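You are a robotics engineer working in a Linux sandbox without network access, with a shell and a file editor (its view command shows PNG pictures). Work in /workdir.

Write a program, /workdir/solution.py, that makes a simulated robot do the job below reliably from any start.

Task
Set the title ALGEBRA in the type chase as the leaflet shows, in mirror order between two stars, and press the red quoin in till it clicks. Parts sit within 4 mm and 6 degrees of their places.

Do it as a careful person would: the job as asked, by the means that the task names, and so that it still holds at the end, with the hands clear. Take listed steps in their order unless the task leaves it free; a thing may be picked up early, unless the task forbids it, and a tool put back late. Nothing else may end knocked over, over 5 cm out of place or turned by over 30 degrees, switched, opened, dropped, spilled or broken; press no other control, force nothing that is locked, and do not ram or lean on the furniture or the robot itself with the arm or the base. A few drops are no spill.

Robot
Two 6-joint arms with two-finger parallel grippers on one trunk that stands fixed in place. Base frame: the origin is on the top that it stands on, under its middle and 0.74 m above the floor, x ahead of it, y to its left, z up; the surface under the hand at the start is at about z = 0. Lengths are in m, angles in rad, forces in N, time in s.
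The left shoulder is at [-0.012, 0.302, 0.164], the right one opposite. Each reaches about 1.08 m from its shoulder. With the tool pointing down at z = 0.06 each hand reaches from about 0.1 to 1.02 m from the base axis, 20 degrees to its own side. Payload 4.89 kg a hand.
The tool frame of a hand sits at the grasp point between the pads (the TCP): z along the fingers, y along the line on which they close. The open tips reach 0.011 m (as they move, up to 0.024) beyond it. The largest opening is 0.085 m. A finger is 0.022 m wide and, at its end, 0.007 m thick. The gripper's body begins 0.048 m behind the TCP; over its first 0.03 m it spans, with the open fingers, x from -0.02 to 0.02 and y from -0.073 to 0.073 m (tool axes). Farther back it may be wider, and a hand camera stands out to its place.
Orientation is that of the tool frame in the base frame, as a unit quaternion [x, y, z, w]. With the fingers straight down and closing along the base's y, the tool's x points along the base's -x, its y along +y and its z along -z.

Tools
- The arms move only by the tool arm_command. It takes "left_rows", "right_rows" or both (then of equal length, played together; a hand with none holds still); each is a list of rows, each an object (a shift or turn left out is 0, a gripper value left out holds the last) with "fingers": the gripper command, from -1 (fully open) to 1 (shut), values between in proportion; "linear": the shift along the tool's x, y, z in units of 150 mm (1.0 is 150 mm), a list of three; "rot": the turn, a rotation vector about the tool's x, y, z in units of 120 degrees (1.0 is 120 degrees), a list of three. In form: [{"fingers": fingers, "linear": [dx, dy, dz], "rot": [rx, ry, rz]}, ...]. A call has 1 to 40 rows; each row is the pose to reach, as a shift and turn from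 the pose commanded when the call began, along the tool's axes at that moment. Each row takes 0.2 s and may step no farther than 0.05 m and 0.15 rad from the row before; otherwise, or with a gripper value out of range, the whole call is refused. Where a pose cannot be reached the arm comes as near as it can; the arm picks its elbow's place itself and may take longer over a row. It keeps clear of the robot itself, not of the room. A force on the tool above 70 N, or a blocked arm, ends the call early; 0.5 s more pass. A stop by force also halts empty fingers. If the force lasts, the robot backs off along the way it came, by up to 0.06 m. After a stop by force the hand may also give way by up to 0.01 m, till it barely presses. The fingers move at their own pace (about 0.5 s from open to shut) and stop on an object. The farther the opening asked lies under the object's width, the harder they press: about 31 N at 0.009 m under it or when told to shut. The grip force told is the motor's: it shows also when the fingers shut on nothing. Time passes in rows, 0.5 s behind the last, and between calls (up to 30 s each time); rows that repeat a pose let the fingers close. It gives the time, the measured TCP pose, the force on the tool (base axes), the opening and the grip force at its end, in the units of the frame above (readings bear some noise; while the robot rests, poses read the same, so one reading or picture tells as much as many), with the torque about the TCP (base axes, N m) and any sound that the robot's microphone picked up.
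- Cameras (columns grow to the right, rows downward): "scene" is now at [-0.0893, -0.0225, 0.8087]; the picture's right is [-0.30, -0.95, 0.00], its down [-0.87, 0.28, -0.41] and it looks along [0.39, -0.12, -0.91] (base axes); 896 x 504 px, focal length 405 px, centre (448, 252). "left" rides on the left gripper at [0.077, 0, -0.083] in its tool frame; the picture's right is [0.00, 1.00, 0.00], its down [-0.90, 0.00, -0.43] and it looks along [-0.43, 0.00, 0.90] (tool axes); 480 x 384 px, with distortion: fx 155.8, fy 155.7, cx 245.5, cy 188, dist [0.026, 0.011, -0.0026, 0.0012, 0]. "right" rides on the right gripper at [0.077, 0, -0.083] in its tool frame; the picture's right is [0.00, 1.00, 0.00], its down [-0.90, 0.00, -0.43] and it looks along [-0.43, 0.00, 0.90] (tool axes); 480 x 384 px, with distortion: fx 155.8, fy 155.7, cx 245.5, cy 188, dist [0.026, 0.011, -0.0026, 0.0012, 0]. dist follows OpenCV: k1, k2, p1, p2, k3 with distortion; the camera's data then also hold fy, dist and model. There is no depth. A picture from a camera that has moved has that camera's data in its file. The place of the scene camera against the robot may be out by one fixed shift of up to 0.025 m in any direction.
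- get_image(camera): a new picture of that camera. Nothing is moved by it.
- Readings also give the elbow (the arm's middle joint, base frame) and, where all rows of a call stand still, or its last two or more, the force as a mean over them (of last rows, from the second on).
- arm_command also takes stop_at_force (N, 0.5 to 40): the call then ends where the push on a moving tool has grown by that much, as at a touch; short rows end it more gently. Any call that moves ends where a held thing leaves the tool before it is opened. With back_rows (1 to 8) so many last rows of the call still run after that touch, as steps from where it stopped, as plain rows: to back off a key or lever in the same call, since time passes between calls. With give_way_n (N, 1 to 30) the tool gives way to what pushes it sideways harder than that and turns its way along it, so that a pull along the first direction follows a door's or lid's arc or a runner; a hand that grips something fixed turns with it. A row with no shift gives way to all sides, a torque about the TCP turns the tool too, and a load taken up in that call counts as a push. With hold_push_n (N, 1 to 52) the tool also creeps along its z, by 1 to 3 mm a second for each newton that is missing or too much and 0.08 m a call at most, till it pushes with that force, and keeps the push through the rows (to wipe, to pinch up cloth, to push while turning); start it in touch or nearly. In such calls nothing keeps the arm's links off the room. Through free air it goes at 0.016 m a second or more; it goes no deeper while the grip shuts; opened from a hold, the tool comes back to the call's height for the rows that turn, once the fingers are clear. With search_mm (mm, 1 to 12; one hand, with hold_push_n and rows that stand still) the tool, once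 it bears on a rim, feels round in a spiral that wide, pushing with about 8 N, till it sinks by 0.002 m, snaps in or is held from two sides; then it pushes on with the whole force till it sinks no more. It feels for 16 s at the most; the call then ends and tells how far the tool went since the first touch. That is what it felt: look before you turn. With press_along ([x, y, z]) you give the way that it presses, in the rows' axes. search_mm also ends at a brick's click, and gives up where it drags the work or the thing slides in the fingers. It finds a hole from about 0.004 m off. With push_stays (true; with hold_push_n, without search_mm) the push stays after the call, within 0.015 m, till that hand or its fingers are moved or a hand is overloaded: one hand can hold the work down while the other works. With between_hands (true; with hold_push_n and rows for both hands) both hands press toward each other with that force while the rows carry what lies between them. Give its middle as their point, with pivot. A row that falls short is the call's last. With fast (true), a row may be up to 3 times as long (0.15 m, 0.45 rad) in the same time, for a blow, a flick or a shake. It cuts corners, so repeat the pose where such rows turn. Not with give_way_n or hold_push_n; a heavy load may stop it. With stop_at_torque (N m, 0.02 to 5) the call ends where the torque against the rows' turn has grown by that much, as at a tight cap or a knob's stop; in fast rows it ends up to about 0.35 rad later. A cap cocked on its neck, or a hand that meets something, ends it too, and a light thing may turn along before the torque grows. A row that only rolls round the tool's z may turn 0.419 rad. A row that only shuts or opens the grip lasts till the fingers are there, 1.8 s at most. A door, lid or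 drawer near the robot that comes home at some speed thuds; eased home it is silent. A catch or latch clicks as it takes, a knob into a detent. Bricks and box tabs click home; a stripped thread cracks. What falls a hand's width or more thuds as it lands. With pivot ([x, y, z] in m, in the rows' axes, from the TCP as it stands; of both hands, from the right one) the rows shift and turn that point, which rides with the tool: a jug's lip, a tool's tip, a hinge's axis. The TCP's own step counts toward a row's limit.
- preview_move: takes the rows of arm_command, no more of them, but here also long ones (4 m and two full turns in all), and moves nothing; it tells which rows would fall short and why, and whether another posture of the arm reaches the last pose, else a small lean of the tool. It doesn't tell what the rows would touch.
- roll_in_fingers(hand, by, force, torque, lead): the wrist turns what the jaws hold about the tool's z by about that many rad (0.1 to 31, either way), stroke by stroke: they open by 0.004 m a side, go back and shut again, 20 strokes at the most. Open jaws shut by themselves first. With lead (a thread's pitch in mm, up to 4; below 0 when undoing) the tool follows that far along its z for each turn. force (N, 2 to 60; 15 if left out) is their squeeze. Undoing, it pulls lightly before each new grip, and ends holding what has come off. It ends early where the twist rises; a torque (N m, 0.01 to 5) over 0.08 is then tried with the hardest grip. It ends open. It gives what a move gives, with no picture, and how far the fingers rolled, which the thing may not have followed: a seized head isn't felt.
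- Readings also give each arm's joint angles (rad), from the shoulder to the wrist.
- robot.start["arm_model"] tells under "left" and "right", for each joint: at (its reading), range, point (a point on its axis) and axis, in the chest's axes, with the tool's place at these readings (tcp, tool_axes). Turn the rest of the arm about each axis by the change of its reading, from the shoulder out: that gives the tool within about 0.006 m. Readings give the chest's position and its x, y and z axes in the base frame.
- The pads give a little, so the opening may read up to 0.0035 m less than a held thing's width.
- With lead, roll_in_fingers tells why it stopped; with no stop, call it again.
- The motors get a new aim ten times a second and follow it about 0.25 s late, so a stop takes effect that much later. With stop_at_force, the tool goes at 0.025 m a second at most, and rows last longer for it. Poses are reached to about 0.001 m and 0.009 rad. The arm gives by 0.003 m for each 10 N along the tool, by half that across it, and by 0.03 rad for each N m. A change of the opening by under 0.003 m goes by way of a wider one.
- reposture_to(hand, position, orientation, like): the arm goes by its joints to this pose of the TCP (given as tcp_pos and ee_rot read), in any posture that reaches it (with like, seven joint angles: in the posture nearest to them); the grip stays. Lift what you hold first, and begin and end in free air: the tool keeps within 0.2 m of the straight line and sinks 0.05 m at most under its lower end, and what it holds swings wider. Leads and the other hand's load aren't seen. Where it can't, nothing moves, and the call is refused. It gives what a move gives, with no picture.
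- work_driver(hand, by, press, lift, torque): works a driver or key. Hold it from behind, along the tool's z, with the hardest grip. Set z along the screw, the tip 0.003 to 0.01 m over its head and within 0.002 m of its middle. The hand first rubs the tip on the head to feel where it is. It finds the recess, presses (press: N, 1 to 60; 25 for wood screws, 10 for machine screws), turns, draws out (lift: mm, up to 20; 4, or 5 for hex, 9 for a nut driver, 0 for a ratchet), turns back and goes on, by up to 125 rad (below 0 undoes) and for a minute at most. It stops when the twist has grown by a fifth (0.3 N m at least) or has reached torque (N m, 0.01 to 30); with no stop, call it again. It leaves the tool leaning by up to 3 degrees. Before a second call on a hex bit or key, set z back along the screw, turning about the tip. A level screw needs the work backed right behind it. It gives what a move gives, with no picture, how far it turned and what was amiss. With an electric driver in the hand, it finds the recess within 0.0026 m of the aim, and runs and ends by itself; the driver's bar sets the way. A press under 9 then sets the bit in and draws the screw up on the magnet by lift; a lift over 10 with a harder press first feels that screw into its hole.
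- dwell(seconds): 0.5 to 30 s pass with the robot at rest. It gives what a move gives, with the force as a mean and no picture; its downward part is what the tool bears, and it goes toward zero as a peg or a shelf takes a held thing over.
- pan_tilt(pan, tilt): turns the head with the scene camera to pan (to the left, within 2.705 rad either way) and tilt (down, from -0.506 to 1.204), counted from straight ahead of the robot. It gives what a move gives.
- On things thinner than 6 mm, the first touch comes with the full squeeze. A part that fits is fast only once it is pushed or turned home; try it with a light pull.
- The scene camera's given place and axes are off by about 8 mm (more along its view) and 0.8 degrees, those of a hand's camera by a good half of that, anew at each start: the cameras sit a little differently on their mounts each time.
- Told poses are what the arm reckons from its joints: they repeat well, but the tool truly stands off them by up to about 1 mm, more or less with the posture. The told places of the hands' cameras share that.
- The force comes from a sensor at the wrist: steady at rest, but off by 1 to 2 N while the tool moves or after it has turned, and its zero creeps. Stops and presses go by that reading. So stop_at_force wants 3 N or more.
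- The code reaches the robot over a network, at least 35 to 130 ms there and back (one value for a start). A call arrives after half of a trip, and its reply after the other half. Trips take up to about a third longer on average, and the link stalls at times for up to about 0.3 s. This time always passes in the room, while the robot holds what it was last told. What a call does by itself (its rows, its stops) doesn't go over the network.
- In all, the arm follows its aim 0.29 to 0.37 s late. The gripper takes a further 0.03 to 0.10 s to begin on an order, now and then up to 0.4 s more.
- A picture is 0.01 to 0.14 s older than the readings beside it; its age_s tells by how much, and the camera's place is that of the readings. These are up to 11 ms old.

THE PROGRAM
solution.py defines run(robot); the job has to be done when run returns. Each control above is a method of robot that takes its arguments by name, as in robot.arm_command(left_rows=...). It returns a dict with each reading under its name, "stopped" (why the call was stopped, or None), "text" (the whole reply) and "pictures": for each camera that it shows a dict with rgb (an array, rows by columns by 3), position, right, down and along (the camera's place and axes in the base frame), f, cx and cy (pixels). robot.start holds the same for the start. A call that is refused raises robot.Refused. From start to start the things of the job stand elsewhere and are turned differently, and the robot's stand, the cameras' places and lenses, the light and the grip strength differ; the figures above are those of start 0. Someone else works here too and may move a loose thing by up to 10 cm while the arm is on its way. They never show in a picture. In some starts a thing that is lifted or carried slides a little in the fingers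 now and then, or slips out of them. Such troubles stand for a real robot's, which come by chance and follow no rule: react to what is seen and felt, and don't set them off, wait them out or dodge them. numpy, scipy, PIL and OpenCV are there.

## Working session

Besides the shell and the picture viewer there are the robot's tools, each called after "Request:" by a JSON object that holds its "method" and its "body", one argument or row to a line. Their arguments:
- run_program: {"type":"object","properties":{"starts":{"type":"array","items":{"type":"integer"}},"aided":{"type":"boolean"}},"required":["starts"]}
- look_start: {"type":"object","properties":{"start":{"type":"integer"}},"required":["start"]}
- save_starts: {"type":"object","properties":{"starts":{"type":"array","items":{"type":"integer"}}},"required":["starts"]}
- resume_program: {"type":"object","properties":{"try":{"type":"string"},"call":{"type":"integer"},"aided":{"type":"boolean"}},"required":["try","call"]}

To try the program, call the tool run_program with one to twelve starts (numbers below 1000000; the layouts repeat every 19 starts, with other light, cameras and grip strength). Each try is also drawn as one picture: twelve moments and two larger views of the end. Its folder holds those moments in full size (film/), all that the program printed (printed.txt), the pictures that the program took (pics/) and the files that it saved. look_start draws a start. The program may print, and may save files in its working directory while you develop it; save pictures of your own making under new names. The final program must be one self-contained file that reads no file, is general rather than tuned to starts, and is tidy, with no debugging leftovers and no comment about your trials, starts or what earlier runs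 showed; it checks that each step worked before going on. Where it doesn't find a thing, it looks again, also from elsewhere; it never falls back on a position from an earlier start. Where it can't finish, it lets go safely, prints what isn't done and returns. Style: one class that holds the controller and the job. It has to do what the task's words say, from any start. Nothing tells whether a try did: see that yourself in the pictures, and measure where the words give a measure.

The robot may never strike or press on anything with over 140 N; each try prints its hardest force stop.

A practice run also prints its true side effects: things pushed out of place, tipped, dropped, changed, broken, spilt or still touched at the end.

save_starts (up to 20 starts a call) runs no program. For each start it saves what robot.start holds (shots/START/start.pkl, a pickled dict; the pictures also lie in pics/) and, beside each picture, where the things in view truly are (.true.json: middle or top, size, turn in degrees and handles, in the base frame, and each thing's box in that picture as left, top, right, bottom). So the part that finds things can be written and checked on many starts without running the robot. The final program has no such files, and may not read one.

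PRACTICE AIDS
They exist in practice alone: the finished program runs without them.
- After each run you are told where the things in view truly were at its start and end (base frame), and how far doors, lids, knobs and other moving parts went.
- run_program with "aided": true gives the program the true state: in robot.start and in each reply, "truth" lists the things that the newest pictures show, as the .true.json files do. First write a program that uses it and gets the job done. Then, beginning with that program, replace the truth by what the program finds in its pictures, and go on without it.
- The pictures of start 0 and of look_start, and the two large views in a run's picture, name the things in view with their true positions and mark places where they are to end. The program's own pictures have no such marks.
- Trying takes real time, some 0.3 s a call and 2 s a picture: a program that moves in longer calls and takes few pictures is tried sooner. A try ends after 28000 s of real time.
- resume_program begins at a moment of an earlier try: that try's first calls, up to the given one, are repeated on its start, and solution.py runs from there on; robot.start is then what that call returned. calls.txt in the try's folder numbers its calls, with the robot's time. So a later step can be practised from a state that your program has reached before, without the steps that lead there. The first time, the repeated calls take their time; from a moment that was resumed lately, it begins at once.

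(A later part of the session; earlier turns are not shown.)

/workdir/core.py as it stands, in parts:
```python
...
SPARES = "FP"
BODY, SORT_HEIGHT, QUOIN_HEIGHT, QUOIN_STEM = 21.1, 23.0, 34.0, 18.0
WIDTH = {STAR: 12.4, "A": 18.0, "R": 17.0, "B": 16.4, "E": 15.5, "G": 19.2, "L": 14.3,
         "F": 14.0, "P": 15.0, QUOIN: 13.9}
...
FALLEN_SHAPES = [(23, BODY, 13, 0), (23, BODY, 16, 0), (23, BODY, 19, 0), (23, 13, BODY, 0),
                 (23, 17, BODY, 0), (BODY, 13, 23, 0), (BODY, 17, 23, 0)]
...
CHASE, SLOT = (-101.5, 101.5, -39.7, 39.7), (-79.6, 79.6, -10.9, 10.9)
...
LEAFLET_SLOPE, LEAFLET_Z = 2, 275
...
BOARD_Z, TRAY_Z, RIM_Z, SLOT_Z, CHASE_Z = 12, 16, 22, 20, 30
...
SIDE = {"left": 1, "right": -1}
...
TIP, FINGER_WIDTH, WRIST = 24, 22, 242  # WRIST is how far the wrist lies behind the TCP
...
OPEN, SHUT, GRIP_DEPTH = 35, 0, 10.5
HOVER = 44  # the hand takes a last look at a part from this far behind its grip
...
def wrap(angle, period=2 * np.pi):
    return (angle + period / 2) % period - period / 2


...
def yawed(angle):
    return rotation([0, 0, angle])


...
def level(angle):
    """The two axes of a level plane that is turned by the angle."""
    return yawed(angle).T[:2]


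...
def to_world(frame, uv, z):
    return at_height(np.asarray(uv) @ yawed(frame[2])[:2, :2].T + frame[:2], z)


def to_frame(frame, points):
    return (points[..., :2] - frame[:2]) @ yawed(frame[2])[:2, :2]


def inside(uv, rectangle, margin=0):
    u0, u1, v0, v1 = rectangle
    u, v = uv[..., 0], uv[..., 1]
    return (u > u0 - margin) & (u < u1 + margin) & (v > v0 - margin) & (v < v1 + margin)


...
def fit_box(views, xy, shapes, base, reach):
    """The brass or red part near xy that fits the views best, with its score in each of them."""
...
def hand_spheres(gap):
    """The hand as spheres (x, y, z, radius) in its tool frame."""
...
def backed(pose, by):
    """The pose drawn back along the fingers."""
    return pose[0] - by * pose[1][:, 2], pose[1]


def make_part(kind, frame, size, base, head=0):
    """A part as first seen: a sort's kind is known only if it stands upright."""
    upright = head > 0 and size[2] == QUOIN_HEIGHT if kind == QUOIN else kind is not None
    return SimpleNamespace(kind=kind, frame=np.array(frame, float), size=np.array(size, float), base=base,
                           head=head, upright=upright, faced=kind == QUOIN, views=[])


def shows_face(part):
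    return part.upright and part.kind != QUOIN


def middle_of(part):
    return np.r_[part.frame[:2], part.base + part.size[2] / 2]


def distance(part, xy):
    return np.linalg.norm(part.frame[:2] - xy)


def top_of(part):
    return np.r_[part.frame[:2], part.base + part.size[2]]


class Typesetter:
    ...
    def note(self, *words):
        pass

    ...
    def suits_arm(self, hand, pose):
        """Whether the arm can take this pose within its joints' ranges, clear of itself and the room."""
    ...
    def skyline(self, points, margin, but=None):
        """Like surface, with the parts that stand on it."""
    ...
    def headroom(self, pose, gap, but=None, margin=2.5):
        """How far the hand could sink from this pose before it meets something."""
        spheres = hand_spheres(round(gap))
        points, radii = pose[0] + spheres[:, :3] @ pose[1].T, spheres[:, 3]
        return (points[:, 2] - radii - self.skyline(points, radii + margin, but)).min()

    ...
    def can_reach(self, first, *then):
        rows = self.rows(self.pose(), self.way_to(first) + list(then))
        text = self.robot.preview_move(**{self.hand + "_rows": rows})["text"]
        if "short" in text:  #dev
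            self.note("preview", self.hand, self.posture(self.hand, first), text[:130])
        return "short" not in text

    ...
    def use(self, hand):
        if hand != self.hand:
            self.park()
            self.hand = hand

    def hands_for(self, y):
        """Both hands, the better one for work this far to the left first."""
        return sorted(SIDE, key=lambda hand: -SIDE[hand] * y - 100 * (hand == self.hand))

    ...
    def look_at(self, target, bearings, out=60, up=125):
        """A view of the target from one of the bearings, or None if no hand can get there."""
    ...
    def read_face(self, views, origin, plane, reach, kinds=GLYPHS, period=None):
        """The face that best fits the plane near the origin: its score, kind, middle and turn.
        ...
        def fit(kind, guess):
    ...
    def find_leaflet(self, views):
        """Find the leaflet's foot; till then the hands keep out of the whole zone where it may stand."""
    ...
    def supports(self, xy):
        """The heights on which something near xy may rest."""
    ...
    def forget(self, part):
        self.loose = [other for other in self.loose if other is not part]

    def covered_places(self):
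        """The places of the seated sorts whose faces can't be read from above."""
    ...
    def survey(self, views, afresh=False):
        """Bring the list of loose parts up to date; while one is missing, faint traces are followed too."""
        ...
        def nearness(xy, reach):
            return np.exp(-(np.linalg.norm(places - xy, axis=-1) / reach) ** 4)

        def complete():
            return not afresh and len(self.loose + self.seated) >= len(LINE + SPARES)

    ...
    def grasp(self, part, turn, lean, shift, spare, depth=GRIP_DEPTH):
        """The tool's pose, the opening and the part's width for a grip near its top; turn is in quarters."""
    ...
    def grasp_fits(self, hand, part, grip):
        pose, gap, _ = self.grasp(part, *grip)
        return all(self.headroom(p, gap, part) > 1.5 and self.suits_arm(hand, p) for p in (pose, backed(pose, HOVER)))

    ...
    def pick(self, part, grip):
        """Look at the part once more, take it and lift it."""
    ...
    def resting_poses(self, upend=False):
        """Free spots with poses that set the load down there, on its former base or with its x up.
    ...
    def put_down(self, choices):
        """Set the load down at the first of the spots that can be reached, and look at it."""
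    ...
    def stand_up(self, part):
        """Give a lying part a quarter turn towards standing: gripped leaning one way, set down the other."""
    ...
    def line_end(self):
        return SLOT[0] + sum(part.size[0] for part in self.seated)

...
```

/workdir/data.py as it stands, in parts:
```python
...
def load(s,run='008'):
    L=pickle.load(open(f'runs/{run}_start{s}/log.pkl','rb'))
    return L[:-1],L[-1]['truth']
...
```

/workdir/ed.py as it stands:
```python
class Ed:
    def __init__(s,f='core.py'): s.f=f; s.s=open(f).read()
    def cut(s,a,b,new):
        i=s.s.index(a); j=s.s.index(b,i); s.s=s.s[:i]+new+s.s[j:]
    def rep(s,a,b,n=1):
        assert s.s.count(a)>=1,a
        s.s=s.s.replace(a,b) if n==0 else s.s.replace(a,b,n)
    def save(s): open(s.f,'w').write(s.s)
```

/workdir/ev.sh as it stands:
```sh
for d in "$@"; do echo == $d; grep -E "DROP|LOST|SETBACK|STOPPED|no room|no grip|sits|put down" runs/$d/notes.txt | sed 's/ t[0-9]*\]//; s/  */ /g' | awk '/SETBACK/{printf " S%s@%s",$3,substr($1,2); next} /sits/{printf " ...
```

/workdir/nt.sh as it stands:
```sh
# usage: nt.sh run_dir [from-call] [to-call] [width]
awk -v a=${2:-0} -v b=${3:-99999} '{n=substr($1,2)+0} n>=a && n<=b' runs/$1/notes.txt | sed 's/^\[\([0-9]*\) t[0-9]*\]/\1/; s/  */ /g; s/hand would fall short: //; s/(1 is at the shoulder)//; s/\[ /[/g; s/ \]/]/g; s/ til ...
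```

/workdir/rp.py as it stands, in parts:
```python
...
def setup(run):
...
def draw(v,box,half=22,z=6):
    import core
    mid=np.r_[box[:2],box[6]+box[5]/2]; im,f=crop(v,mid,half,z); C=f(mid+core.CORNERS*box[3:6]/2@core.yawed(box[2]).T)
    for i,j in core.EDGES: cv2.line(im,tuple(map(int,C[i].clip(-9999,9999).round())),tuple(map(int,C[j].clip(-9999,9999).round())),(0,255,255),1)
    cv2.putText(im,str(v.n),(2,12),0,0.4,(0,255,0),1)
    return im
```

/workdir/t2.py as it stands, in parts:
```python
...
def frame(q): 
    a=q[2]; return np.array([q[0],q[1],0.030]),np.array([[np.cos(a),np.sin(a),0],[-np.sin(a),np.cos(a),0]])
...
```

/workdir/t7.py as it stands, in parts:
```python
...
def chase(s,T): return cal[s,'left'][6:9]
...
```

View /workdir/v/a.png

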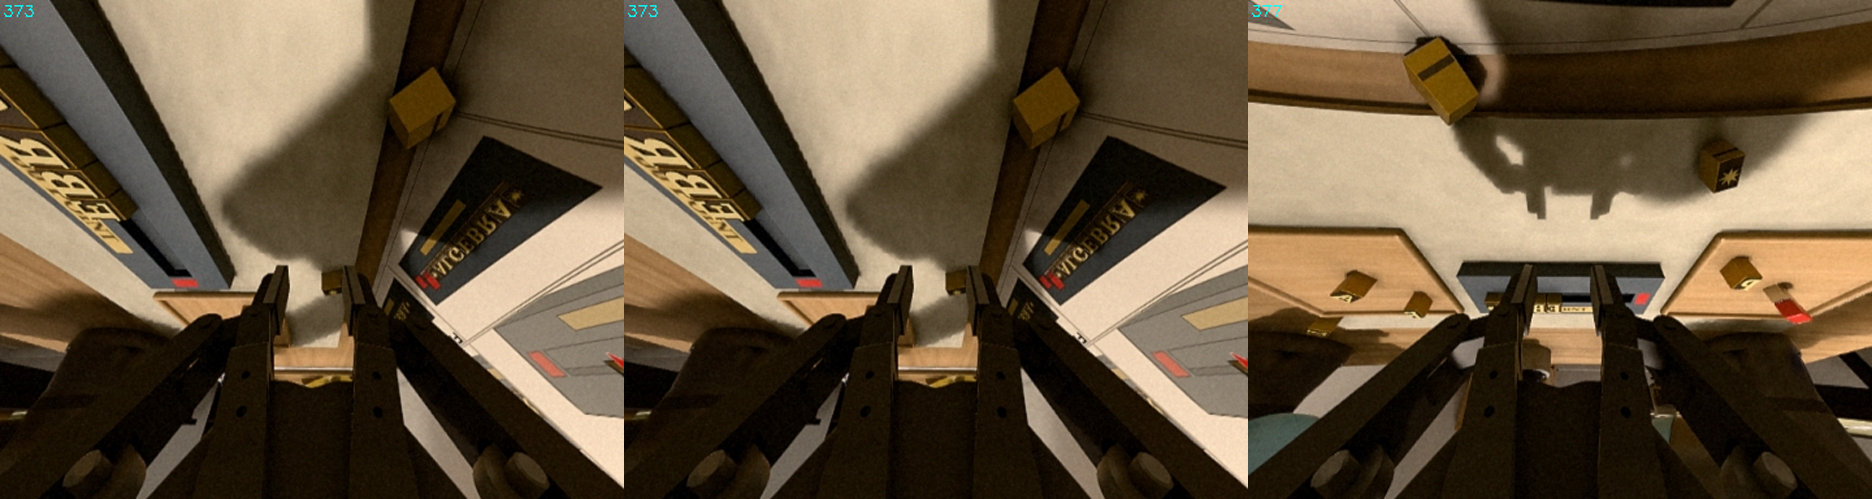

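```bash
cd /workdir; cat > t44.py <<'E'
from rp import *
import core,sys
from core import *
t,r,view=setup('018_start0')
t.find_leaflet([view(k) for k in [k for k in sorted(r.files) if k<=66][-8:]])
ims=[]
for ns in ((373,377),(459,463)):
    vs=[view(n) for n in ns]; print([v.n for v in vs],[(v.position-(471,-23,15)).round() for v in vs])
    T=[x for x in vs[0].truth if ' g ' in x['name']][0]; print(T)
    for z in (0,4,8,12):
        s,p=fit_box(vs,np.array([471,-23.]),FALLEN_SHAPES,z,10); print(z,s,p.frame,p.size,p.base)
        ims+=[draw(v,np.r_[p.frame,p.size,p.base],half=28,z=4) for v in vs]
cv2.imwrite('v/a.png',np.vstack([np.hstack(ims[:8]),np.hstack(ims[8:])])[...,::-1])
s,p=fit_box(vs,np.array([471,-23.]),FALLEN_SHAPES,0,10)
t.loose=[p]
G=list(product(np.arange(16) / 4, (0, 0.3, -0.3, 0.6, -0.6, 0.8, -0.8, 1.0), (0, 5, -5, 9, -9),(7, 4), (GRIP_DEPTH, 6, 3.5)))
h=[(t.headroom(*t.grasp(p,*g)[:2],p),g) for g in G]
for x in sorted(h)[-6:]: print(x,[t.suits_arm(hd,t.grasp(p,*x[1])[0]) for hd in SIDE])
E
python t44.py
```

```text
[373, 377] [array([-50.,  31., 129.]), array([ 21., -61., 130.])]
{'name': 'brass g letter', 'centre': [0.471, -0.022, 0.018], 'size': [0.019, 0.021, 0.023], 'yaw': -64.0, 'tilt': 98, 'foot_top_z': [0.002, 0.034]}
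0 [0.51 0.7 ] [473.35 -23.47   2.07] [23.  21.1 19. ] 2.5221753057083176
4 [0.7  0.56] [474.65 -21.44   2.35] [23.  21.1 13. ] 4.075653571888632
8 [0.51 0.62] [472.96 -22.75   2.12] [23.  21.1 13. ] 8.016283310122374
12 [0.57 0.46] [470.75 -22.07   0.71] [23.  21.1 13. ] 12.007290793130018
[459, 463] [array([-59., -18., 118.]), array([ 14.,  52., 119.])]
{'name': 'brass g letter', 'centre': [0.471, -0.022, 0.018], 'size': [0.019, 0.021, 0.023], 'yaw': -64.0, 'tilt': 98, 'foot_top_z': [0.002, 0.034]}
0 [0.29 0.77] [471.4  -25.88   0.64] [23.  21.1 19. ] 0.6352500459802695
4 [0.41 0.76] [470.86 -20.48   2.13] [23.  21.1 19. ] 8.333630439967097
8 [0.44 0.79] [470.73 -20.49   2.13] [23.  21.1 19. ] 8.480644082551867
12 [0.39 0.86] [471.25 -19.81   2.14] [23.  21.1 16. ] 12.39959823198958
(np.float64(1.3626968835110862), (np.float64(1.5), 1.0, 0, 7, 3.5)) [np.False_, np.False_]
(np.float64(1.6352500459802712), (np.float64(3.5), 0, 9, 4, 6)) [True, True]
(np.float64(1.902866354690893), (np.float64(3.75), 0, 9, 7, 3.5)) [True, True]
(np.float64(3.180803305086801), (np.float64(3.75), 0, 9, 4, 3.5)) [True, True]
(np.float64(3.3513129775087407), (np.float64(3.5), 0, 9, 7, 3.5)) [True, True]
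(np.float64(4.135250045980271), (np.float64(3.5), 0, 9, 4, 3.5)) [True, True]
```

View /workdir/v/a.png

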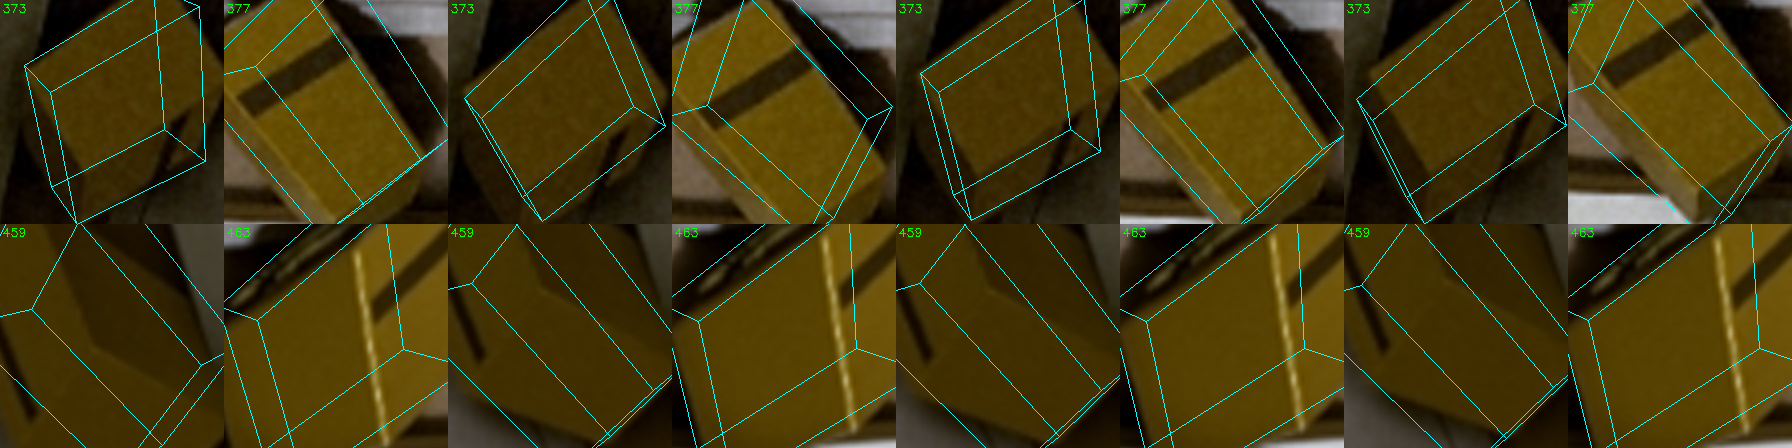

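```bash
cd /workdir; sh nt.sh 018_start0 377 407 200 | head; sh nt.sh 018_start0 598 680 200 | head -20; sed -n 600,606p runs/018_start0/calls.txt | cut -c1-200
```

```text
377 face [471. -23.] P 0.32 [469.62 -33. 23.] 324.23
377 boxes 0.30 [34 13 21]@0 0.60 [23 21 19]@3 | None true G off [-2.4 1.5 6.] yaw 178 tilt 98
381 side 118.36 L 0.76 [5.45 -2.49 1.8]
381 refit L [0.35 0.68 0.67] [-0.46 -1.39 3.73] | true G off [-1.9 2.9 8.3] yaw 174 tilt 98
381 SETBACK 2
406 refind 0.85 [-0. -1.5 0.]
406 SETBACK 3
600 face [461. 47.] L 0.36 [450.28 48.61 35.] 179.26
600 boxes 0.37 [13 21 34]@0 0.39 [13 21 34]@15 0.39 [23 21 19]@0 0.35 [23 21 13]@12
600 SETBACK 5
625 refind 0.84 [1.5 -1.5 0.]
625 SETBACK 6
650 refind 0.84 [-0. -1.5 0.]
650 SETBACK 7
675 refind 0.85 [0. 0. 0.]
675 SETBACK 8
600 888.7 s get_image
601 899.2 s preview_move
602 904.0 s arm_command
603 904.1 s get_image
604 904.2 s preview_move
605 906.6 s arm_command
606 906.7 s get_image
```

```bash
cd /workdir; cat > t45.py <<'E'
import pickle,glob,re,numpy as np
# resting poses after every drop or slip
for d in sorted(glob.glob('runs/01[2-9]_*')+glob.glob('runs/02*')):
    try: log=pickle.load(open(d+'/rec.pkl','rb'))
    except Exception: continue
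    seen=set()
    for n,l in enumerate(log):
        if l[0]!='get_image': continue
        for x in l[2].get('truth') or []:
            if not x['name'].startswith(('brass','star','quoin')): continue
            h=1000*(x['foot_top_z'][1]-x['foot_top_z'][0]); k=(x['name'],tuple(np.round(np.array(x['centre'])*200)))
            if min(abs(h-1000*np.array(x['size'])))>2.1 and x['centre'][2]<0.06 and k not in seen:
                seen.add(k); print(d[5:],n,x['name'],x['centre'],x['tilt'],x['foot_top_z'])
E
python t45.py; grep -c -E "DROP|LOST" runs/01[2-8]_*/notes.txt | awk -F: '{s+=$2} END{print s}'; grep -h " side " runs/01[5-8]_*/notes.txt | awk '$6>0.6' | sed 's/^\[[0-9]* t[0-9]*\] side//' | sort -k3 -n | awk '{$1="";print}' | tr '\n' ';' | cut -c1-3000
```

```text
016_start8 277 brass b letter [0.362, 0.071, 0.031] 61 [0.016, 0.045]
018_start0 348 brass g letter [0.471, -0.022, 0.018] 98 [0.002, 0.034]
39
 G 0.61 [-4.94 -5.07 3.13]; L 0.62 [-1.17 -1.56 1.47]; L 0.63 [ 5.39 -6.01 5.89]; L 0.63 [-5.12 -0.51 -0.16]; L 0.64 [-5.35 -0.48 -0.17]; L 0.64 [-5.11 2.86 3.12]; L 0.64 [ 4.73 -5.83 5.9 ]; L 0.65 [-4.98 3.22 3.09]; L 0.65 [-5.55 2.91 3.11]; L 0.70 [ 0.77 -2.78 4.79]; L 0.72 [-1.63 -1.77 4.76]; L 0.76 [ 5.45 -2.49 1.8 ]; R 0.76 [-0.25 3.38 3.12]; R 0.76 [-2.95 5.97 3.03]; G 0.78 [ 6.27 0.39 -0.19]; B 0.79 [ 0.15 -0.98 4.74]; R 0.79 [0.87 4.99 3.15]; * 0.79 [-0.2 -0.68 0.03]; R 0.80 [ 0.36 -1.85 1.59]; F 0.80 [ 0.06 -0.34 1.6 ]; B 0.81 [ 0.04 -1.05 4.74]; * 0.82 [-0. -1.07 1.5 ]; A 0.82 [-0.01 0.5 4.67]; E 0.83 [ 0.07 -0.45 1.56]; E 0.83 [-0.12 0.09 1.58]; L 0.83 [ 0.26 -0.69 4.77]; E 0.85 [-0.37 -0.83 3.13]; R 0.85 [1.63 0.17 4.78]; R 0.85 [-0.7 -0.75 4.71]; B 0.85 [-0.05 -1.63 4.7 ]; R 0.86 [ 0.3 -1.71 0.03]; R 0.86 [ 0.05 -2.13 1.57]; L 0.87 [ 1.11 -1.02 4.79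]; R 0.87 [-0.02 -2.54 1.57]; R 0.87 [-1.76 -1.99 -0.03]; L 0.87 [ 0.22 -0.01 4.71]; A 0.88 [-0.59 -1.4 3.14]; * 0.88 [-1.24 2.68 1.58]; B 0.88 [0.57 1.57 4.7 ]; A 0.88 [-0.4 0.1 1.5]; B 0.88 [-0.34 -0.33 -0.01]; E 0.88 [ 0.23 -1.46 4.71]; L 0.89 [-0.54 -0.35 4.7 ]; R 0.89 [-0.07 -2.22 1.56]; G 0.89 [-2.44 0.3 0.01]; A 0.89 [ 0.03 -2.58 3.14]; A 0.89 [-0.14 0.34 1.57]; B 0.89 [0.33 0.62 4.72]; R 0.90 [-0.74 -0.34 3.14]; E 0.90 [-0.87 -1.08 0.01]; R 0.90 [-0.15 -0.37 4.7 ]; A 0.90 [-0.05 -1.78 3.14]; E 0.91 [-4.04 -2.6 -0. ]; A 0.91 [-0.13 -0.72 0. ]; A 0.91 [ 0.18 -1.68 0.01]; R 0.91 [-0.96 -1.03 -0. ]; R 0.91 [-0.62 -1.11 0. ]; R 0.91 [ 0.58 -1.47 4.72]; A 0.91 [-0.2 -2.85 3.15]; B 0.91 [ 0.5 -0.17 4.74]; B 0.92 [-0.1 -0.29 4.72]; A 0.93 [-0.26 -1.22 3.15]; A 0.93 [ 0.19 -2.16 3.15]; A 0.93 [-0.8 -2.04 3.14]; R 0.93 [-1.07 -1.2 3.14]; B 0.93 [-0.33 1.06 4.73]; B 0.93 [ 0.37 -0.03 4.71]; B 0.93 [-0.22 0.96 4.73]; G 0.95 [0.18 0.26 1.56];
```

```bash
cd /workdir; cat > p4.py <<'E'
from ed import Ed
e=Ed()
e.rep('''    fingers = [(x, side * (gap / 2 + y), z, 0) for x, y, z, side in
               product(np.linspace(-11, 11, 5), (0, 3.5, 7), (TIP, 12, 0, -12), (-1, 1))]
''','''    outline = [*product((-5.5, 0, 5.5), (0, 3.5, 7), [TIP]), *product((-11, 11), (0, 7), range(TIP, -13, -3))]
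    fingers = [(x, side * (gap / 2 + y), z, 0) for (x, y, z), side in product(outline, (-1, 1))]
''')
e.rep("(-218, 218, -5, 200)","(-218, 218, -4, 200)")
e.rep("np.minimum(5 + LEAFLET_SLOPE * (uv[..., 1] + margin - outline[2]), LEAFLET_Z)","np.minimum(LEAFLET_SLOPE * (uv[..., 1] + margin - outline[2]), LEAFLET_Z)")
e.rep("(-330, 330, 163, 400)","(-330, 330, 160, 400)")
e.cut('''        if SLOT_Z in heights:
''','''    def forget(self''','''        if SLOT_Z in heights:
            heights.add(CHASE_Z)
        return list(heights) or [0]

    def is_new(self, part):
        """Whether the part takes up room that nothing known does."""
        points = middle_of(part) + 0.35 * part.size * [*product((-1, 0, 1), repeat=3)] @ yawed(part.frame[2]).T
        return (points[:, 2] < self.skyline(points, 0)).mean() < 0.3

    def identify(self, views, xy, bases):
        """The new part that the views show near xy on one of the heights, or None."""
        faces = [(self.read_face(views, np.r_[xy, z + SORT_HEIGHT], level(0), 13), z) for z in bases]
        face, z = max(faces, key=lambda pair: pair[0].score)
        self.note("face", xy, face.kind, face.score, face.middle, np.degrees(face.turn))
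        sort = make_part(face.kind, np.r_[face.middle[:2], face.turn], (WIDTH[face.kind], BODY, SORT_HEIGHT), z)
        if face.score > 0.7 and self.is_new(sort):
            return sort
        fits = [fit_box(views, xy, shapes, z, reach)
                for shapes, reach in ((QUOIN_SHAPES, 14), (FALLEN_SHAPES, 10)) for z in bases]
        self.note("boxes", *[f"{s.mean():.2f} {p.size.astype(int)}@{p.base:.0f}" for s, p in fits])
        # The chase's label, its red mark and the line look somewhat like parts, so more is asked there.
        fits = [(scores.mean() - 0.14 * (part.base < LINE_Z and inside(to_frame(self.chase, part.frame), CHASE)), part)
                for scores, part in fits if self.is_new(part)]
        return max([(0.56 - 0.012 * self.setbacks, None)] + fits, key=lambda fit: fit[0])[1]

    def inspect(self, xy, bases=None):
        """Look closely at a place from two sides and list the part that is there."""
        bases = bases or self.supports(xy)
        target = np.r_[xy, max(bases) + 15]
        bearings, views = np.arange(8) * np.pi / 4 + 0.3 * self.setbacks, []
        for _ in range(2):
            view = self.look_at(target, bearings)
            if view:
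                views.append(view)
                x, y, _ = view.position - target
                bearings = bearings[abs(wrap(bearings - np.arctan2(y, x))) > 1.3]
        part = self.identify(views, xy, bases) if views else None
        if part:
            part.views = views
            self.loose.append(part)
            if part.upright and part.kind in SPARES and not self.dropped:
                self.homes.setdefault(part.kind, deepcopy(part))
        return part

''')
e.cut('''    def covered_places(self):''','''    def survey(self''','''    def search_line(self):
        """Look for a part that lies on the line and hides some of its faces."""
        middle = to_world(self.chase, ((SLOT[0] + self.line_end()) / 2, 0), LINE_Z)
        view = self.look_at(middle, self.chase[2] + np.array([-0.5, 0.5]) * np.pi, 30)
        hidden = [part.frame[:2] for part in self.seated if view and shows_face(part) and self.read_face(
            [view], top_of(part), level(part.frame[2]), 3, part.kind, 2 * np.pi).score < 0.6]
        self.note("line", hidden)
        if hidden:
            self.inspect(np.mean(hidden, 0), [LINE_Z, CHASE_Z])

''')
e.cut('''        for xy in self.blanks:
            clarity *=''','''            self.note("trace"''','''        if self.seated and not complete():
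            self.search_line()
        for xy in self.blanks:
            clarity *= 1 - 0.4 * nearness(xy, 24)
        for part in self.loose:
            clarity *= 1 - nearness(part.frame[:2], 24)
        misses = 0
        while misses < 4 + 2 * self.setbacks and not (clarity.max() < 0.5 and complete()):
            xy = places.reshape(-1, 2)[(clarity * (1 + 0.6 * nearness(self.last_held, 120))).argmax()]
''')
e.rep("SLOT_Z + SORT_HEIGHT","LINE_Z",0)
e.rep("CLEAR_Z = 62 ","LINE_Z = SLOT_Z + SORT_HEIGHT\nCLEAR_Z = 62 ")
e.cut('''    def grasp_fits(self''','''    def pick(self''','''    def grasp_fits(self, hand, part, grip, margin=MARGIN):
        pose, gap, _ = self.grasp(part, *grip)
        return all(self.headroom(each, gap, part, margin) > 0.6 * margin and self.suits_arm(hand, each)
                   for each in (pose, backed(pose, HOVER)))

    def choose_grip(self, part, grips, margin=MARGIN):
        """The first of the grips that a hand can take, with that hand put to work."""
        for hand in self.hands_for(part.frame[1]):
            tried = set()
            for grip in grips:
                if len(tried) < 12 and grip[:2] not in tried and self.grasp_fits(hand, part, grip, margin):
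                    tried.add(grip[:2])
                    self.use(hand)
                    pose = self.grasp(part, *grip)[0]
                    if self.can_reach(backed(pose, HOVER), pose):
                        return grip
        return None

''')
e.rep("def headroom(self, pose, gap, but=None, margin=2.5):","def headroom(self, pose, gap, but=None, margin=MARGIN):")
e.rep("HOVER = 44 ","MARGIN = 2.5  # the fingers keep this far from things\nHOVER = 44 ")
e.rep("if self.headroom(pose, gap, margin=0) < 0:","if self.headroom(pose, gap, margin=-1) < -1:")
e.cut('''    def move_aside(self, part):''','''    def stand_up(self''','''    def all_grips(self, part):
        """Grips square to the part, across its corners or square to the board, the plainest first."""
        def awkwardness(grip):
            turn, lean, shift, spare, depth = grip
            return (10 * abs(lean) + abs(shift) - spare - 1.5 * depth + 12 * bool(turn % 1)
                    + 2 * self.setbacks * self.random.random())

        turns = np.r_[np.arange(8) / 2, np.arange(4) + (self.board[2] - part.frame[2]) / (np.pi / 2) % 1]
        return sorted(product(turns, (0, 0.3, -0.3, 0.6, -0.6, 0.8, -0.8, 1.0), range(-9, 10, 3), (7, 4),
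                              (GRIP_DEPTH, 6, 3.5)), key=awkwardness)

    def move_aside(self, part):
        """Bring a part, or else one that hems it in, to a place where it is easy to see and to grip."""
        group = [part] + [other for other in self.loose if other is not part and distance(other, part.frame[:2]) < 50]
        for each, count, margin in ([(each, 500, MARGIN) for each in group if each.kind not in self.homes]
                                    + [(each, None, MARGIN) for each in group] + [(part, None, 0)]):
            grip = self.choose_grip(each, self.all_grips(each)[:count], margin)
            if grip:
                return self.pick(each, grip) and self.put_down(self.resting_poses())
        self.forget(part)
        self.blanks.append(part.frame[:2])
        return False

''')
e.rep('''        if not part.upright:
            return self.stand_up(part)
''','''        if sum(distance(part, xy) < 8 for xy in self.blanks) % 2:
            return self.move_aside(part)  # the usual grip has failed here
        if not part.upright:
            return self.stand_up(part)
''')
e.rep("# places that were searched in vain","# places where a search or a grip came to nothing")
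e.save()
E
python p4.py; cat > t46.py <<'E'
from rp import *
import core,sys,time
from core import *
t,r,view=setup('018_start0')
t.find_leaflet([view(k) for k in [k for k in sorted(r.files) if k<=66][-8:]])
print(len(hand_spheres(35)))
for v in (158,163,168):
  for size in ((23,21.1,13),(23,21.1,17),(21.1,13,23)):
    out=[]
    for yaw in (0,0.3,0.7):
        p=make_part(None,np.r_[to_world(t.board,(-50,v),0)[:2],t.board[2]+yaw],size,0); t.loose=[p]
        G=t.all_grips(p); t0=time.time()
        out.append([next((tuple(round(float(x),1) for x in g) for g in G if t.grasp_fits('left',p,g,m)),None) for m in (2.5,0)])
    print(v,size,out,round(time.time()-t0))
E
python t46.py
```

```text
140
158 (23, 21.1, 13) [[None, (1.0, -0.3, 6.0, 7.0, 10.5)], [None, (0.8, -0.3, 6.0, 7.0, 10.5)], [None, (0.6, -0.3, 6.0, 7.0, 10.5)]] 1
158 (23, 21.1, 17) [[(1.0, -0.3, 6.0, 7.0, 3.5), (1.0, 0.0, 3.0, 7.0, 10.5)], [(1.0, 0.0, -3.0, 7.0, 3.5), (1.0, 0.0, 0.0, 7.0, 3.5)], [(0.6, -0.3, 6.0, 7.0, 3.5), (0.6, 0.0, 3.0, 7.0, 10.5)]] 1
158 (21.1, 13, 23) [[(1.0, 0.0, 0.0, 7.0, 6.0), (1.0, 0.0, 0.0, 7.0, 10.5)], [(1.0, 0.0, 0.0, 7.0, 6.0), (1.0, 0.0, 0.0, 7.0, 10.5)], [(0.0, -0.3, -6.0, 7.0, 6.0), (1.0, 0.0, -6.0, 7.0, 10.5)]] 0
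163 (23, 21.1, 13) [[None, (1.0, -0.6, 3.0, 7.0, 10.5)], [None, (0.8, -0.6, 3.0, 7.0, 10.5)], [None, (0.6, -0.6, 3.0, 7.0, 10.5)]] 1
163 (23, 21.1, 17) [[(1.0, -0.6, 3.0, 7.0, 3.5), (1.0, 0.0, 0.0, 7.0, 6.0)], [(1.0, 0.0, -6.0, 7.0, 3.5), (1.0, 0.0, -3.0, 7.0, 3.5)], [(0.6, -0.6, 3.0, 7.0, 3.5), (0.6, 0.0, 0.0, 7.0, 6.0)]] 1
163 (21.1, 13, 23) [[(1.0, 0.0, 0.0, 7.0, 6.0), (1.0, 0.0, 0.0, 7.0, 10.5)], [(1.0, 0.0, -6.0, 7.0, 6.0), (1.0, 0.0, -3.0, 7.0, 10.5)], [(0.6, 0.0, 0.0, 7.0, 6.0), (0.5, 0.0, 0.0, 7.0, 10.5)]] 0
168 (23, 21.1, 13) [[None, (1.0, -0.6, 0.0, 7.0, 10.5)], [None, (0.8, -0.6, 0.0, 7.0, 10.5)], [None, (0.6, -0.6, 0.0, 7.0, 10.5)]] 1
168 (23, 21.1, 17) [[(3.0, 0.8, 0.0, 7.0, 3.5), (1.0, 0.0, -6.0, 7.0, 10.5)], [(2.8, 0.8, 0.0, 7.0, 3.5), (0.8, 0.0, -6.0, 7.0, 10.5)], [(2.6, 0.8, 0.0, 7.0, 3.5), (0.6, 0.0, -6.0, 7.0, 10.5)]] 1
168 (21.1, 13, 23) [[(1.0, -0.6, -3.0, 7.0, 10.5), (1.0, 0.0, -3.0, 7.0, 10.5)], [(1.0, 0.0, -9.0, 7.0, 6.0), (1.0, 0.0, -9.0, 7.0, 10.5)], [(0.6, -0.6, -3.0, 7.0, 10.5), (0.6, 0.0, -3.0, 7.0, 10.5)]] 0
```

```bash
cd /workdir; cat core.py dev.py stress.py > solution.py; python -c "import solution"
```

```text
(no output)
```

Request:
{"method": "run_program", "body": {
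  "starts": [15,0,9],
  "aided": true
}}

```text
start 15: the program ran to its end; ended at 1620 s after 1208 calls; force stops 0; side effects: none; picture: runs/019_start15/film.png
truly, at the start (base frame, m): star ornament middle [0.463, -0.117, 0.024], turned 39.0 degrees; brass a letter middle [0.26, -0.146, 0.024], turned -17.0 degrees; brass r letter middle [0.396, -0.384, 0.009], turned -95.0 degrees; brass b letter middle [0.277, 0.338, 0.008], turned 157.0 degrees; brass e letter middle [0.378, -0.261, 0.028], turned -143.0 degrees; brass g letter middle [0.474, 0.133, 0.024], turned -110.0 degrees; brass l letter middle [0.46, 0.0, 0.024], turned -130.0 degrees; brass a letter middle [0.451, 0.232, 0.024], turned 114.0 degrees; star ornament middle [0.257, 0.139, 0.024], turned -143.0 degrees; quoin middle [0.313, -0.252, 0.033], turned -90.0 degrees; leaflet middle [0.638, -0.011, 0.133], turned -88.0 degrees; brass f letter middle [0.313, 0.143, 0.028], turned -90.0 degrees; type chase middle [0.337, -0.027, 0.021], turned -90.0 degrees; cream work board middle [0.357, -0.027, 0.011], turned -90.0 degrees; yellow duster middle [0.514, -0.693, 0.024], its own corners [[0.421, -0.665, 0.007], [0.455, -0.715, 0.006], [0.565, -0.771, 0.006], [0.52, -0.592, 0.016]], 25% lying open; brass p letter middle [0.381, -0.197, 0.028], turned -92.0 degrees
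truly, at the end (base frame, m): star ornament middle [0.337, 0.047, 0.032], turned -90.0 degrees; brass a letter middle [0.337, 0.032, 0.032], turned -90.0 degrees; brass r letter middle [0.337, 0.014, 0.032], turned -90.0 degrees; brass b letter middle [0.337, -0.003, 0.032], turned -90.0 degrees; brass e letter middle [0.337, -0.018, 0.032], turned -90.0 degrees; brass g letter middle [0.337, -0.036, 0.032], turned -90.0 degrees; brass l letter middle [0.337, -0.052, 0.032], turned -90.0 degrees; brass a letter middle [0.337, -0.069, 0.032], turned -90.0 degrees; star ornament middle [0.337, -0.084, 0.032], turned -90.0 degrees; quoin middle [0.337, -0.1, 0.037], turned -90.0 degrees; yellow duster middle [0.514, -0.693, 0.024], its own corners [[0.421, -0.665, 0.007], [0.455, -0.715, 0.006], [0.565, -0.771, 0.006], [0.52, -0.592, 0.016]], 25% lying open; brass p letter middle [0.381, -0.197, 0.028], turned -92.0 degrees; rag tray middle [0.387, -0.682, 0.007], turned -90.0 degrees; blue paste cloth middle [0.282, -0.67, 0.027], its own corners [[0.344, -0.67, 0.015], [0.302, -0.746, 0.006], [0.351, -0.704, 0.006], [0.242, -0.579, 0.001]], 20% lying open
The line is set and the quoin has clicked.
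calls 1208 pics 313 t 1620 cpu 145

start 0: the program ran to its end; ended at 1245 s after 878 calls; force stops 0; side effects: none; picture: runs/019_start0/film.png
truly, at the start (base frame, m): star ornament middle [0.36, -0.124, 0.024], turned 112.0 degrees; brass a letter middle [0.405, -0.296, 0.024], turned -60.0 degrees; brass r letter middle [0.2, -0.23, 0.024], turned -127.0 degrees; brass b letter middle [0.163, -0.087, 0.024], turned -23.0 degrees; brass g letter middle [0.423, 0.145, 0.024], turned 27.0 degrees; brass l letter middle [0.206, 0.244, 0.024], turned -51.0 degrees; brass a letter middle [0.303, 0.136, 0.028], turned -151.0 degrees; star ornament middle [0.194, 0.069, 0.024], turned 37.0 degrees; quoin middle [0.289, -0.314, 0.033], turned 148.0 degrees; leaflet middle [0.579, -0.087, 0.133], turned -88.0 degrees; type chase middle [0.287, -0.077, 0.021], turned -90.0 degrees; cream work board middle [0.307, -0.077, 0.011], turned -90.0 degrees; brass f letter middle [0.263, 0.093, 0.028], turned -90.0 degrees; brass p letter middle [0.331, -0.247, 0.028], turned -92.0 degrees; yellow duster middle [0.463, -0.743, 0.024], its own corners [[0.37, -0.715, 0.007], [0.404, -0.765, 0.006], [0.515, -0.822, 0.006], [0.47, -0.642, 0.016]], 25% lying open
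truly, at the end (base frame, m): star ornament middle [0.287, -0.003, 0.032], turned -90.0 degrees; brass a letter middle [0.287, -0.019, 0.032], turned -90.0 degrees; brass r letter middle [0.287, -0.036, 0.032], turned -90.0 degrees; brass b letter middle [0.287, -0.053, 0.032], turned -90.0 degrees; brass e letter middle [0.287, -0.069, 0.032], turned -90.0 degrees; brass g letter middle [0.287, -0.087, 0.032], turned -90.0 degrees; brass l letter middle [0.287, -0.103, 0.032], turned -90.0 degrees; brass a letter middle [0.287, -0.12, 0.032], turned -90.0 degrees; star ornament middle [0.286, -0.135, 0.032], turned -90.0 degrees; quoin middle [0.287, -0.15, 0.037], turned -91.0 degrees; brass p letter middle [0.331, -0.247, 0.028], turned -92.0 degrees; yellow duster middle [0.463, -0.743, 0.024], its own corners [[0.37, -0.715, 0.007], [0.404, -0.765, 0.006], [0.515, -0.822, 0.006], [0.47, -0.642, 0.016]], 25% lying open
The line is set and the quoin has clicked.
calls 878 pics 222 t 1245 cpu 110

start 9: the program ran to its end; ended at 2151 s after 1476 calls; force stops 0; side effects: none; picture: runs/019_start9/film.png
truly, at the start (base frame, m): star ornament middle [0.141, -0.184, 0.024], turned 30.0 degrees; brass a letter middle [0.328, 0.071, 0.024], turned 164.0 degrees; brass r letter middle [0.297, -0.364, 0.024], turned -14.0 degrees; brass b letter middle [0.364, 0.04, 0.024], turned -158.0 degrees; brass e letter middle [0.313, -0.052, 0.024], turned 2.0 degrees; brass g letter middle [0.254, 0.199, 0.028], turned 3.0 degrees; brass l letter middle [0.126, 0.169, 0.024], turned -93.0 degrees; brass a letter middle [0.325, 0.332, 0.012], turned -14.0 degrees; star ornament middle [0.134, 0.257, 0.024], turned -80.0 degrees; quoin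 middle [0.213, -0.252, 0.033], turned -90.0 degrees; leaflet middle [0.534, 0.005, 0.133], turned -87.0 degrees; brass p letter middle [0.281, -0.197, 0.028], turned -92.0 degrees; brass f letter middle [0.213, 0.143, 0.028], turned -90.0 degrees; type chase middle [0.237, -0.027, 0.021], turned -90.0 degrees; cream work board middle [0.257, -0.027, 0.011], turned -90.0 degrees
truly, at the end (base frame, m): star ornament middle [0.237, -0.085, 0.032], turned -90.0 degrees; brass a letter middle [0.237, 0.032, 0.032], turned -90.0 degrees; brass r letter middle [0.237, 0.014, 0.032], turned -90.0 degrees; brass b letter middle [0.237, -0.003, 0.032], turned -90.0 degrees; brass e letter middle [0.237, -0.018, 0.032], turned -90.0 degrees; brass g letter middle [0.237, -0.036, 0.032], turned -90.0 degrees; brass l letter middle [0.237, -0.052, 0.032], turned -90.0 degrees; brass a letter middle [0.237, -0.069, 0.032], turned -90.0 degrees; star ornament middle [0.237, 0.047, 0.032], turned -90.0 degrees; quoin middle [0.237, -0.1, 0.037], turned 90.0 degrees; yellow duster middle [0.414, -0.693, 0.024], its own corners [[0.321, -0.665, 0.007], [0.355, -0.715, 0.006], [0.465, -0.771, 0.006], [0.42, -0.592, 0.016]], 25% lying open; brass p letter middle [0.281, -0.197, 0.028], turned -92.0 degrees; rag tray middle [0.287, -0.682, 0.007], turned -90.0 degrees
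The line is set and the quoin has clicked.
calls 1476 pics 374 t 2151 cpu 176
```

```bash
cd /workdir; sh ev.sh 019_start15 019_start0 019_start9
```

```text
== 019_start15
 *+ A+ put put put
242 LOST R [ 462.7 -291.9 92.4] 0.00 | S1@242 put put STOP@317 R+ put B+
383 LOST E [ 375.3 -262.7 96.9] 0.00 | S1@383
426 DROP E chase [348.85 25.97 75.57] [-52.38 12.57] | S2@427 put
474 LOST E [444.3 -64.7 57.7] 0.00 | S3@474 S4@520 E+
705 DROP G far [519.7 176.01 76.21] [-203.35 182.36] | S1@706 put
766 LOST G [464.8 152. 92.8] 0.00 | S2@766 G+ L+
841 DROP A row [332.35 -0.37 74.89] [-26.01 -3.9 ] | S1@842 put A+
924 DROP * spare [308.37 140.05 77.95] [-166.81 -28.61] | S1@925 put put *+
1032 DROP Q chase [325.56 -93.54 81.26] [ 67.14 -11.15] | S1@1033 put S2@1095 put S3@1141 put Q+
== 019_start0
 *+ A+ put
212 DROP R chase [ 308.74 -115.32 75.86] [38.12 21.14] | S1@213 put R+
292 DROP B spare [258.91 96.65 73.97] [-173.68 -28.51] | S1@293 S2@333 S3@414 put put B+ put
548 DROP E row [288.44 -41.15 72.97] [-36.42 1.94] | S1@549 put E+ G+ put L+
672 DROP A far [475.99 -3.07 75.22] [-74.9 189.63] | S1@673 put A+ *+
777 DROP Q chase [295.76 -1.77 83.06] [-75.78 9.52] | S1@778 put put Q+
== 019_start9
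 put
191 LOST * [ 146.1 -181.1 92.1] 0.00 | S1@191 *+ A+ R+
290 DROP B row [235.67 27.39 74.38] [-54.39 -1.83] | S1@291 nogrip@343 S2@344 put nogrip@418 S3@419 put put
531 LOST B [351.3 129.5 80.2] 0.00 | S4@531 put
714 LOST B [348.4 133.4 89.7] 0.00 | S5@714
764 LOST B [366.7 157.8 78.7] 0.00 | S6@764 put put put B+ E+
908 LOST G [248.9 88.7 98.7] 0.00 | S1@908 G+
965 LOST L [125.8 163.1 93.2] 0.00 | S1@965
1008 DROP L spare [218.5 145.67 73.8 ] [-169.32 -19.84] | S2@1009 put put L+ put
1134 DROP A chase [234.36 -10.48 78.18] [-17.53 -2.48] | S1@1135 put put A+ A+
1262 DROP * far [ 427.59 -300.93 77.7 ] [273.21 189.76] | S1@1263 put put STOP@1341 *+ put
1394 DROP Q row [236.31 -23.88 79.61] [-3.17 -1.5 ] | S1@1395 put Q+
```

```bash
cd /workdir; f() { sh nt.sh $1 $2 $3 200 | grep -v -E " (face|side|track|enter|slid|nick) " ; echo; }; f 019_start15 305 322; f 019_start15 455 600 | grep -v -E "trace|boxes.*[0-9]$" | head -30;  f 019_start15 1060 1145 | head -40; f 019_start9 1330 1345
```

```text
305 refit R [0.82 0.64 0.65 0.64] [0.23 -0.31 1.15] | true R off [-0.1 -0.9 -2.3] yaw -170 tilt 90
306 PICK right R [458.08 -265.11 4.73] (2.0, -0.6, 2.5, 7.0)
308 refit R [0.43 0.46 1.02 0.9] [0.55 -2.88 6.68] | true R off [-0.6 2. -2.3] yaw -177 tilt 90
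311 gripped 21.10 21.10 [0.65 0.09 0.63]
313 put down [467.29 -306.07 12.]
315 put at [0.07 -0. 2.84]
317 STOPPED stopped in row 5 (right hand): the arm was blocked (hand on something outside); the commanded pose is now the measured one

455 line []
464 refit E [0.75 0.75 0.86] [-0.21 0.01 3.75] | true E off [1.6 -0.1 0.4] yaw 88 tilt 90
465 PICK left E [406.37 -19.92 0.33] (2.0, -0.6, 2.5, 7.0)
467 refit E [0.72 0.78 0.81 0.76] [0.05 -0.22 -1.48] | true E off [1.6 0.1 0.4] yaw 89 tilt 90
470 gripped 15.50 15.50 [0.38 -0.04 0.25]
472 put down [436.16 -46.2 12.]
474 LOST E [444.3 -64.7 57.7] 0.00
474 SETBACK 3
499 refind 0.85 [1.5 0. 0.]
502 line []
520 SETBACK 4
545 refind 0.86 [1.5 0. 0.]
548 line []

1061 line []
1061 trace [256.61 -150.99] 0.93
1068 boxes 1.24 [34 21 13]@12 0.23 [23 13 21]@12 | Q true Q off [0.8 -0.3 0.] yaw 38 tilt 90
1069 PICK right Q [247.17 -159.71 1.29] (2.0, -0.6, 2.5, 4.0)
1071 refit Q [1.25 1.22 0.95] [-0.08 -0.11 -0.27] | true Q off [0.9 -0.2 0.] yaw 38 tilt 90
1074 gripped 21.10 21.10 [-0.25 0.1 -0.05]
1076 put down [256.51 -126.99 12.]
1078 put at [-0.22 0.14 -0.13]
1086 boxes 1.09 [13 21 34]@12 0.31 [23 13 21]@12 | Q true Q off [-0.3 -0.4 -0.] yaw -2
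1087 PICK right Q [256.32 -127.61 3.58] (2.0, 0.0, 0.0, 7.0)
1089 refit Q [1.02 1.15 1.06] [0.05 0.05 0.12] | true Q off [-0.4 -0.4 -0.] yaw -2
1092 gripped 21.10 21.10 [0.13 0.26 0.06]
1095 refit Q [1.04] [1.16 -7.89 -3.06] | true Q off [0. -0. 0.1] yaw -0
1095 SETBACK 2
1096 put down [416.42 -106.29 12.]
1098 put at [0.6 0.42 -0.16]
1106 boxes 1.05 [13 21 34]@12 0.27 [21 13 23]@18 | Q true Q off [0.3 -0.3 -0.] yaw 0
1131 refind 0.82 [2.98 -1.53 -1.]
1133 PICK right Q [416.72 -105.74 3.52] (2.0, 0.0, 0.0, 7.0)
1135 refit Q [0.98 1.11 1.04] [0.02 0.06 0.5] | true Q off [0.3 -0.3 -0.] yaw -0
1138 gripped 21.10 21.10 [0.45 0.17 0.09]
1141 refit Q [1.04] [1.26 -7.89 -7.43] | true Q off [-0.3 0.3 -0.] yaw -0 tilt 1
1141 SETBACK 3
1142 put down [416.42 -106.29 12.]
1144 put at [0.53 0.36 -0.09]

1331 refit * [0.97 0.74 0.94 1.03] [0.27 -0.06 4.39] | true * off [0.1 -0.5 -0.2] yaw 10 tilt 90
1334 gripped 21.10 21.10 [-0.11 -0.16 -0.13]
1336 put down [367.5 -286.5 12.]
1339 put at [-0.16 -0.48 0.82]
1341 STOPPED stopped in row 5 (right hand): the arm was blocked (hand on something outside); the commanded pose is now the measured one
```

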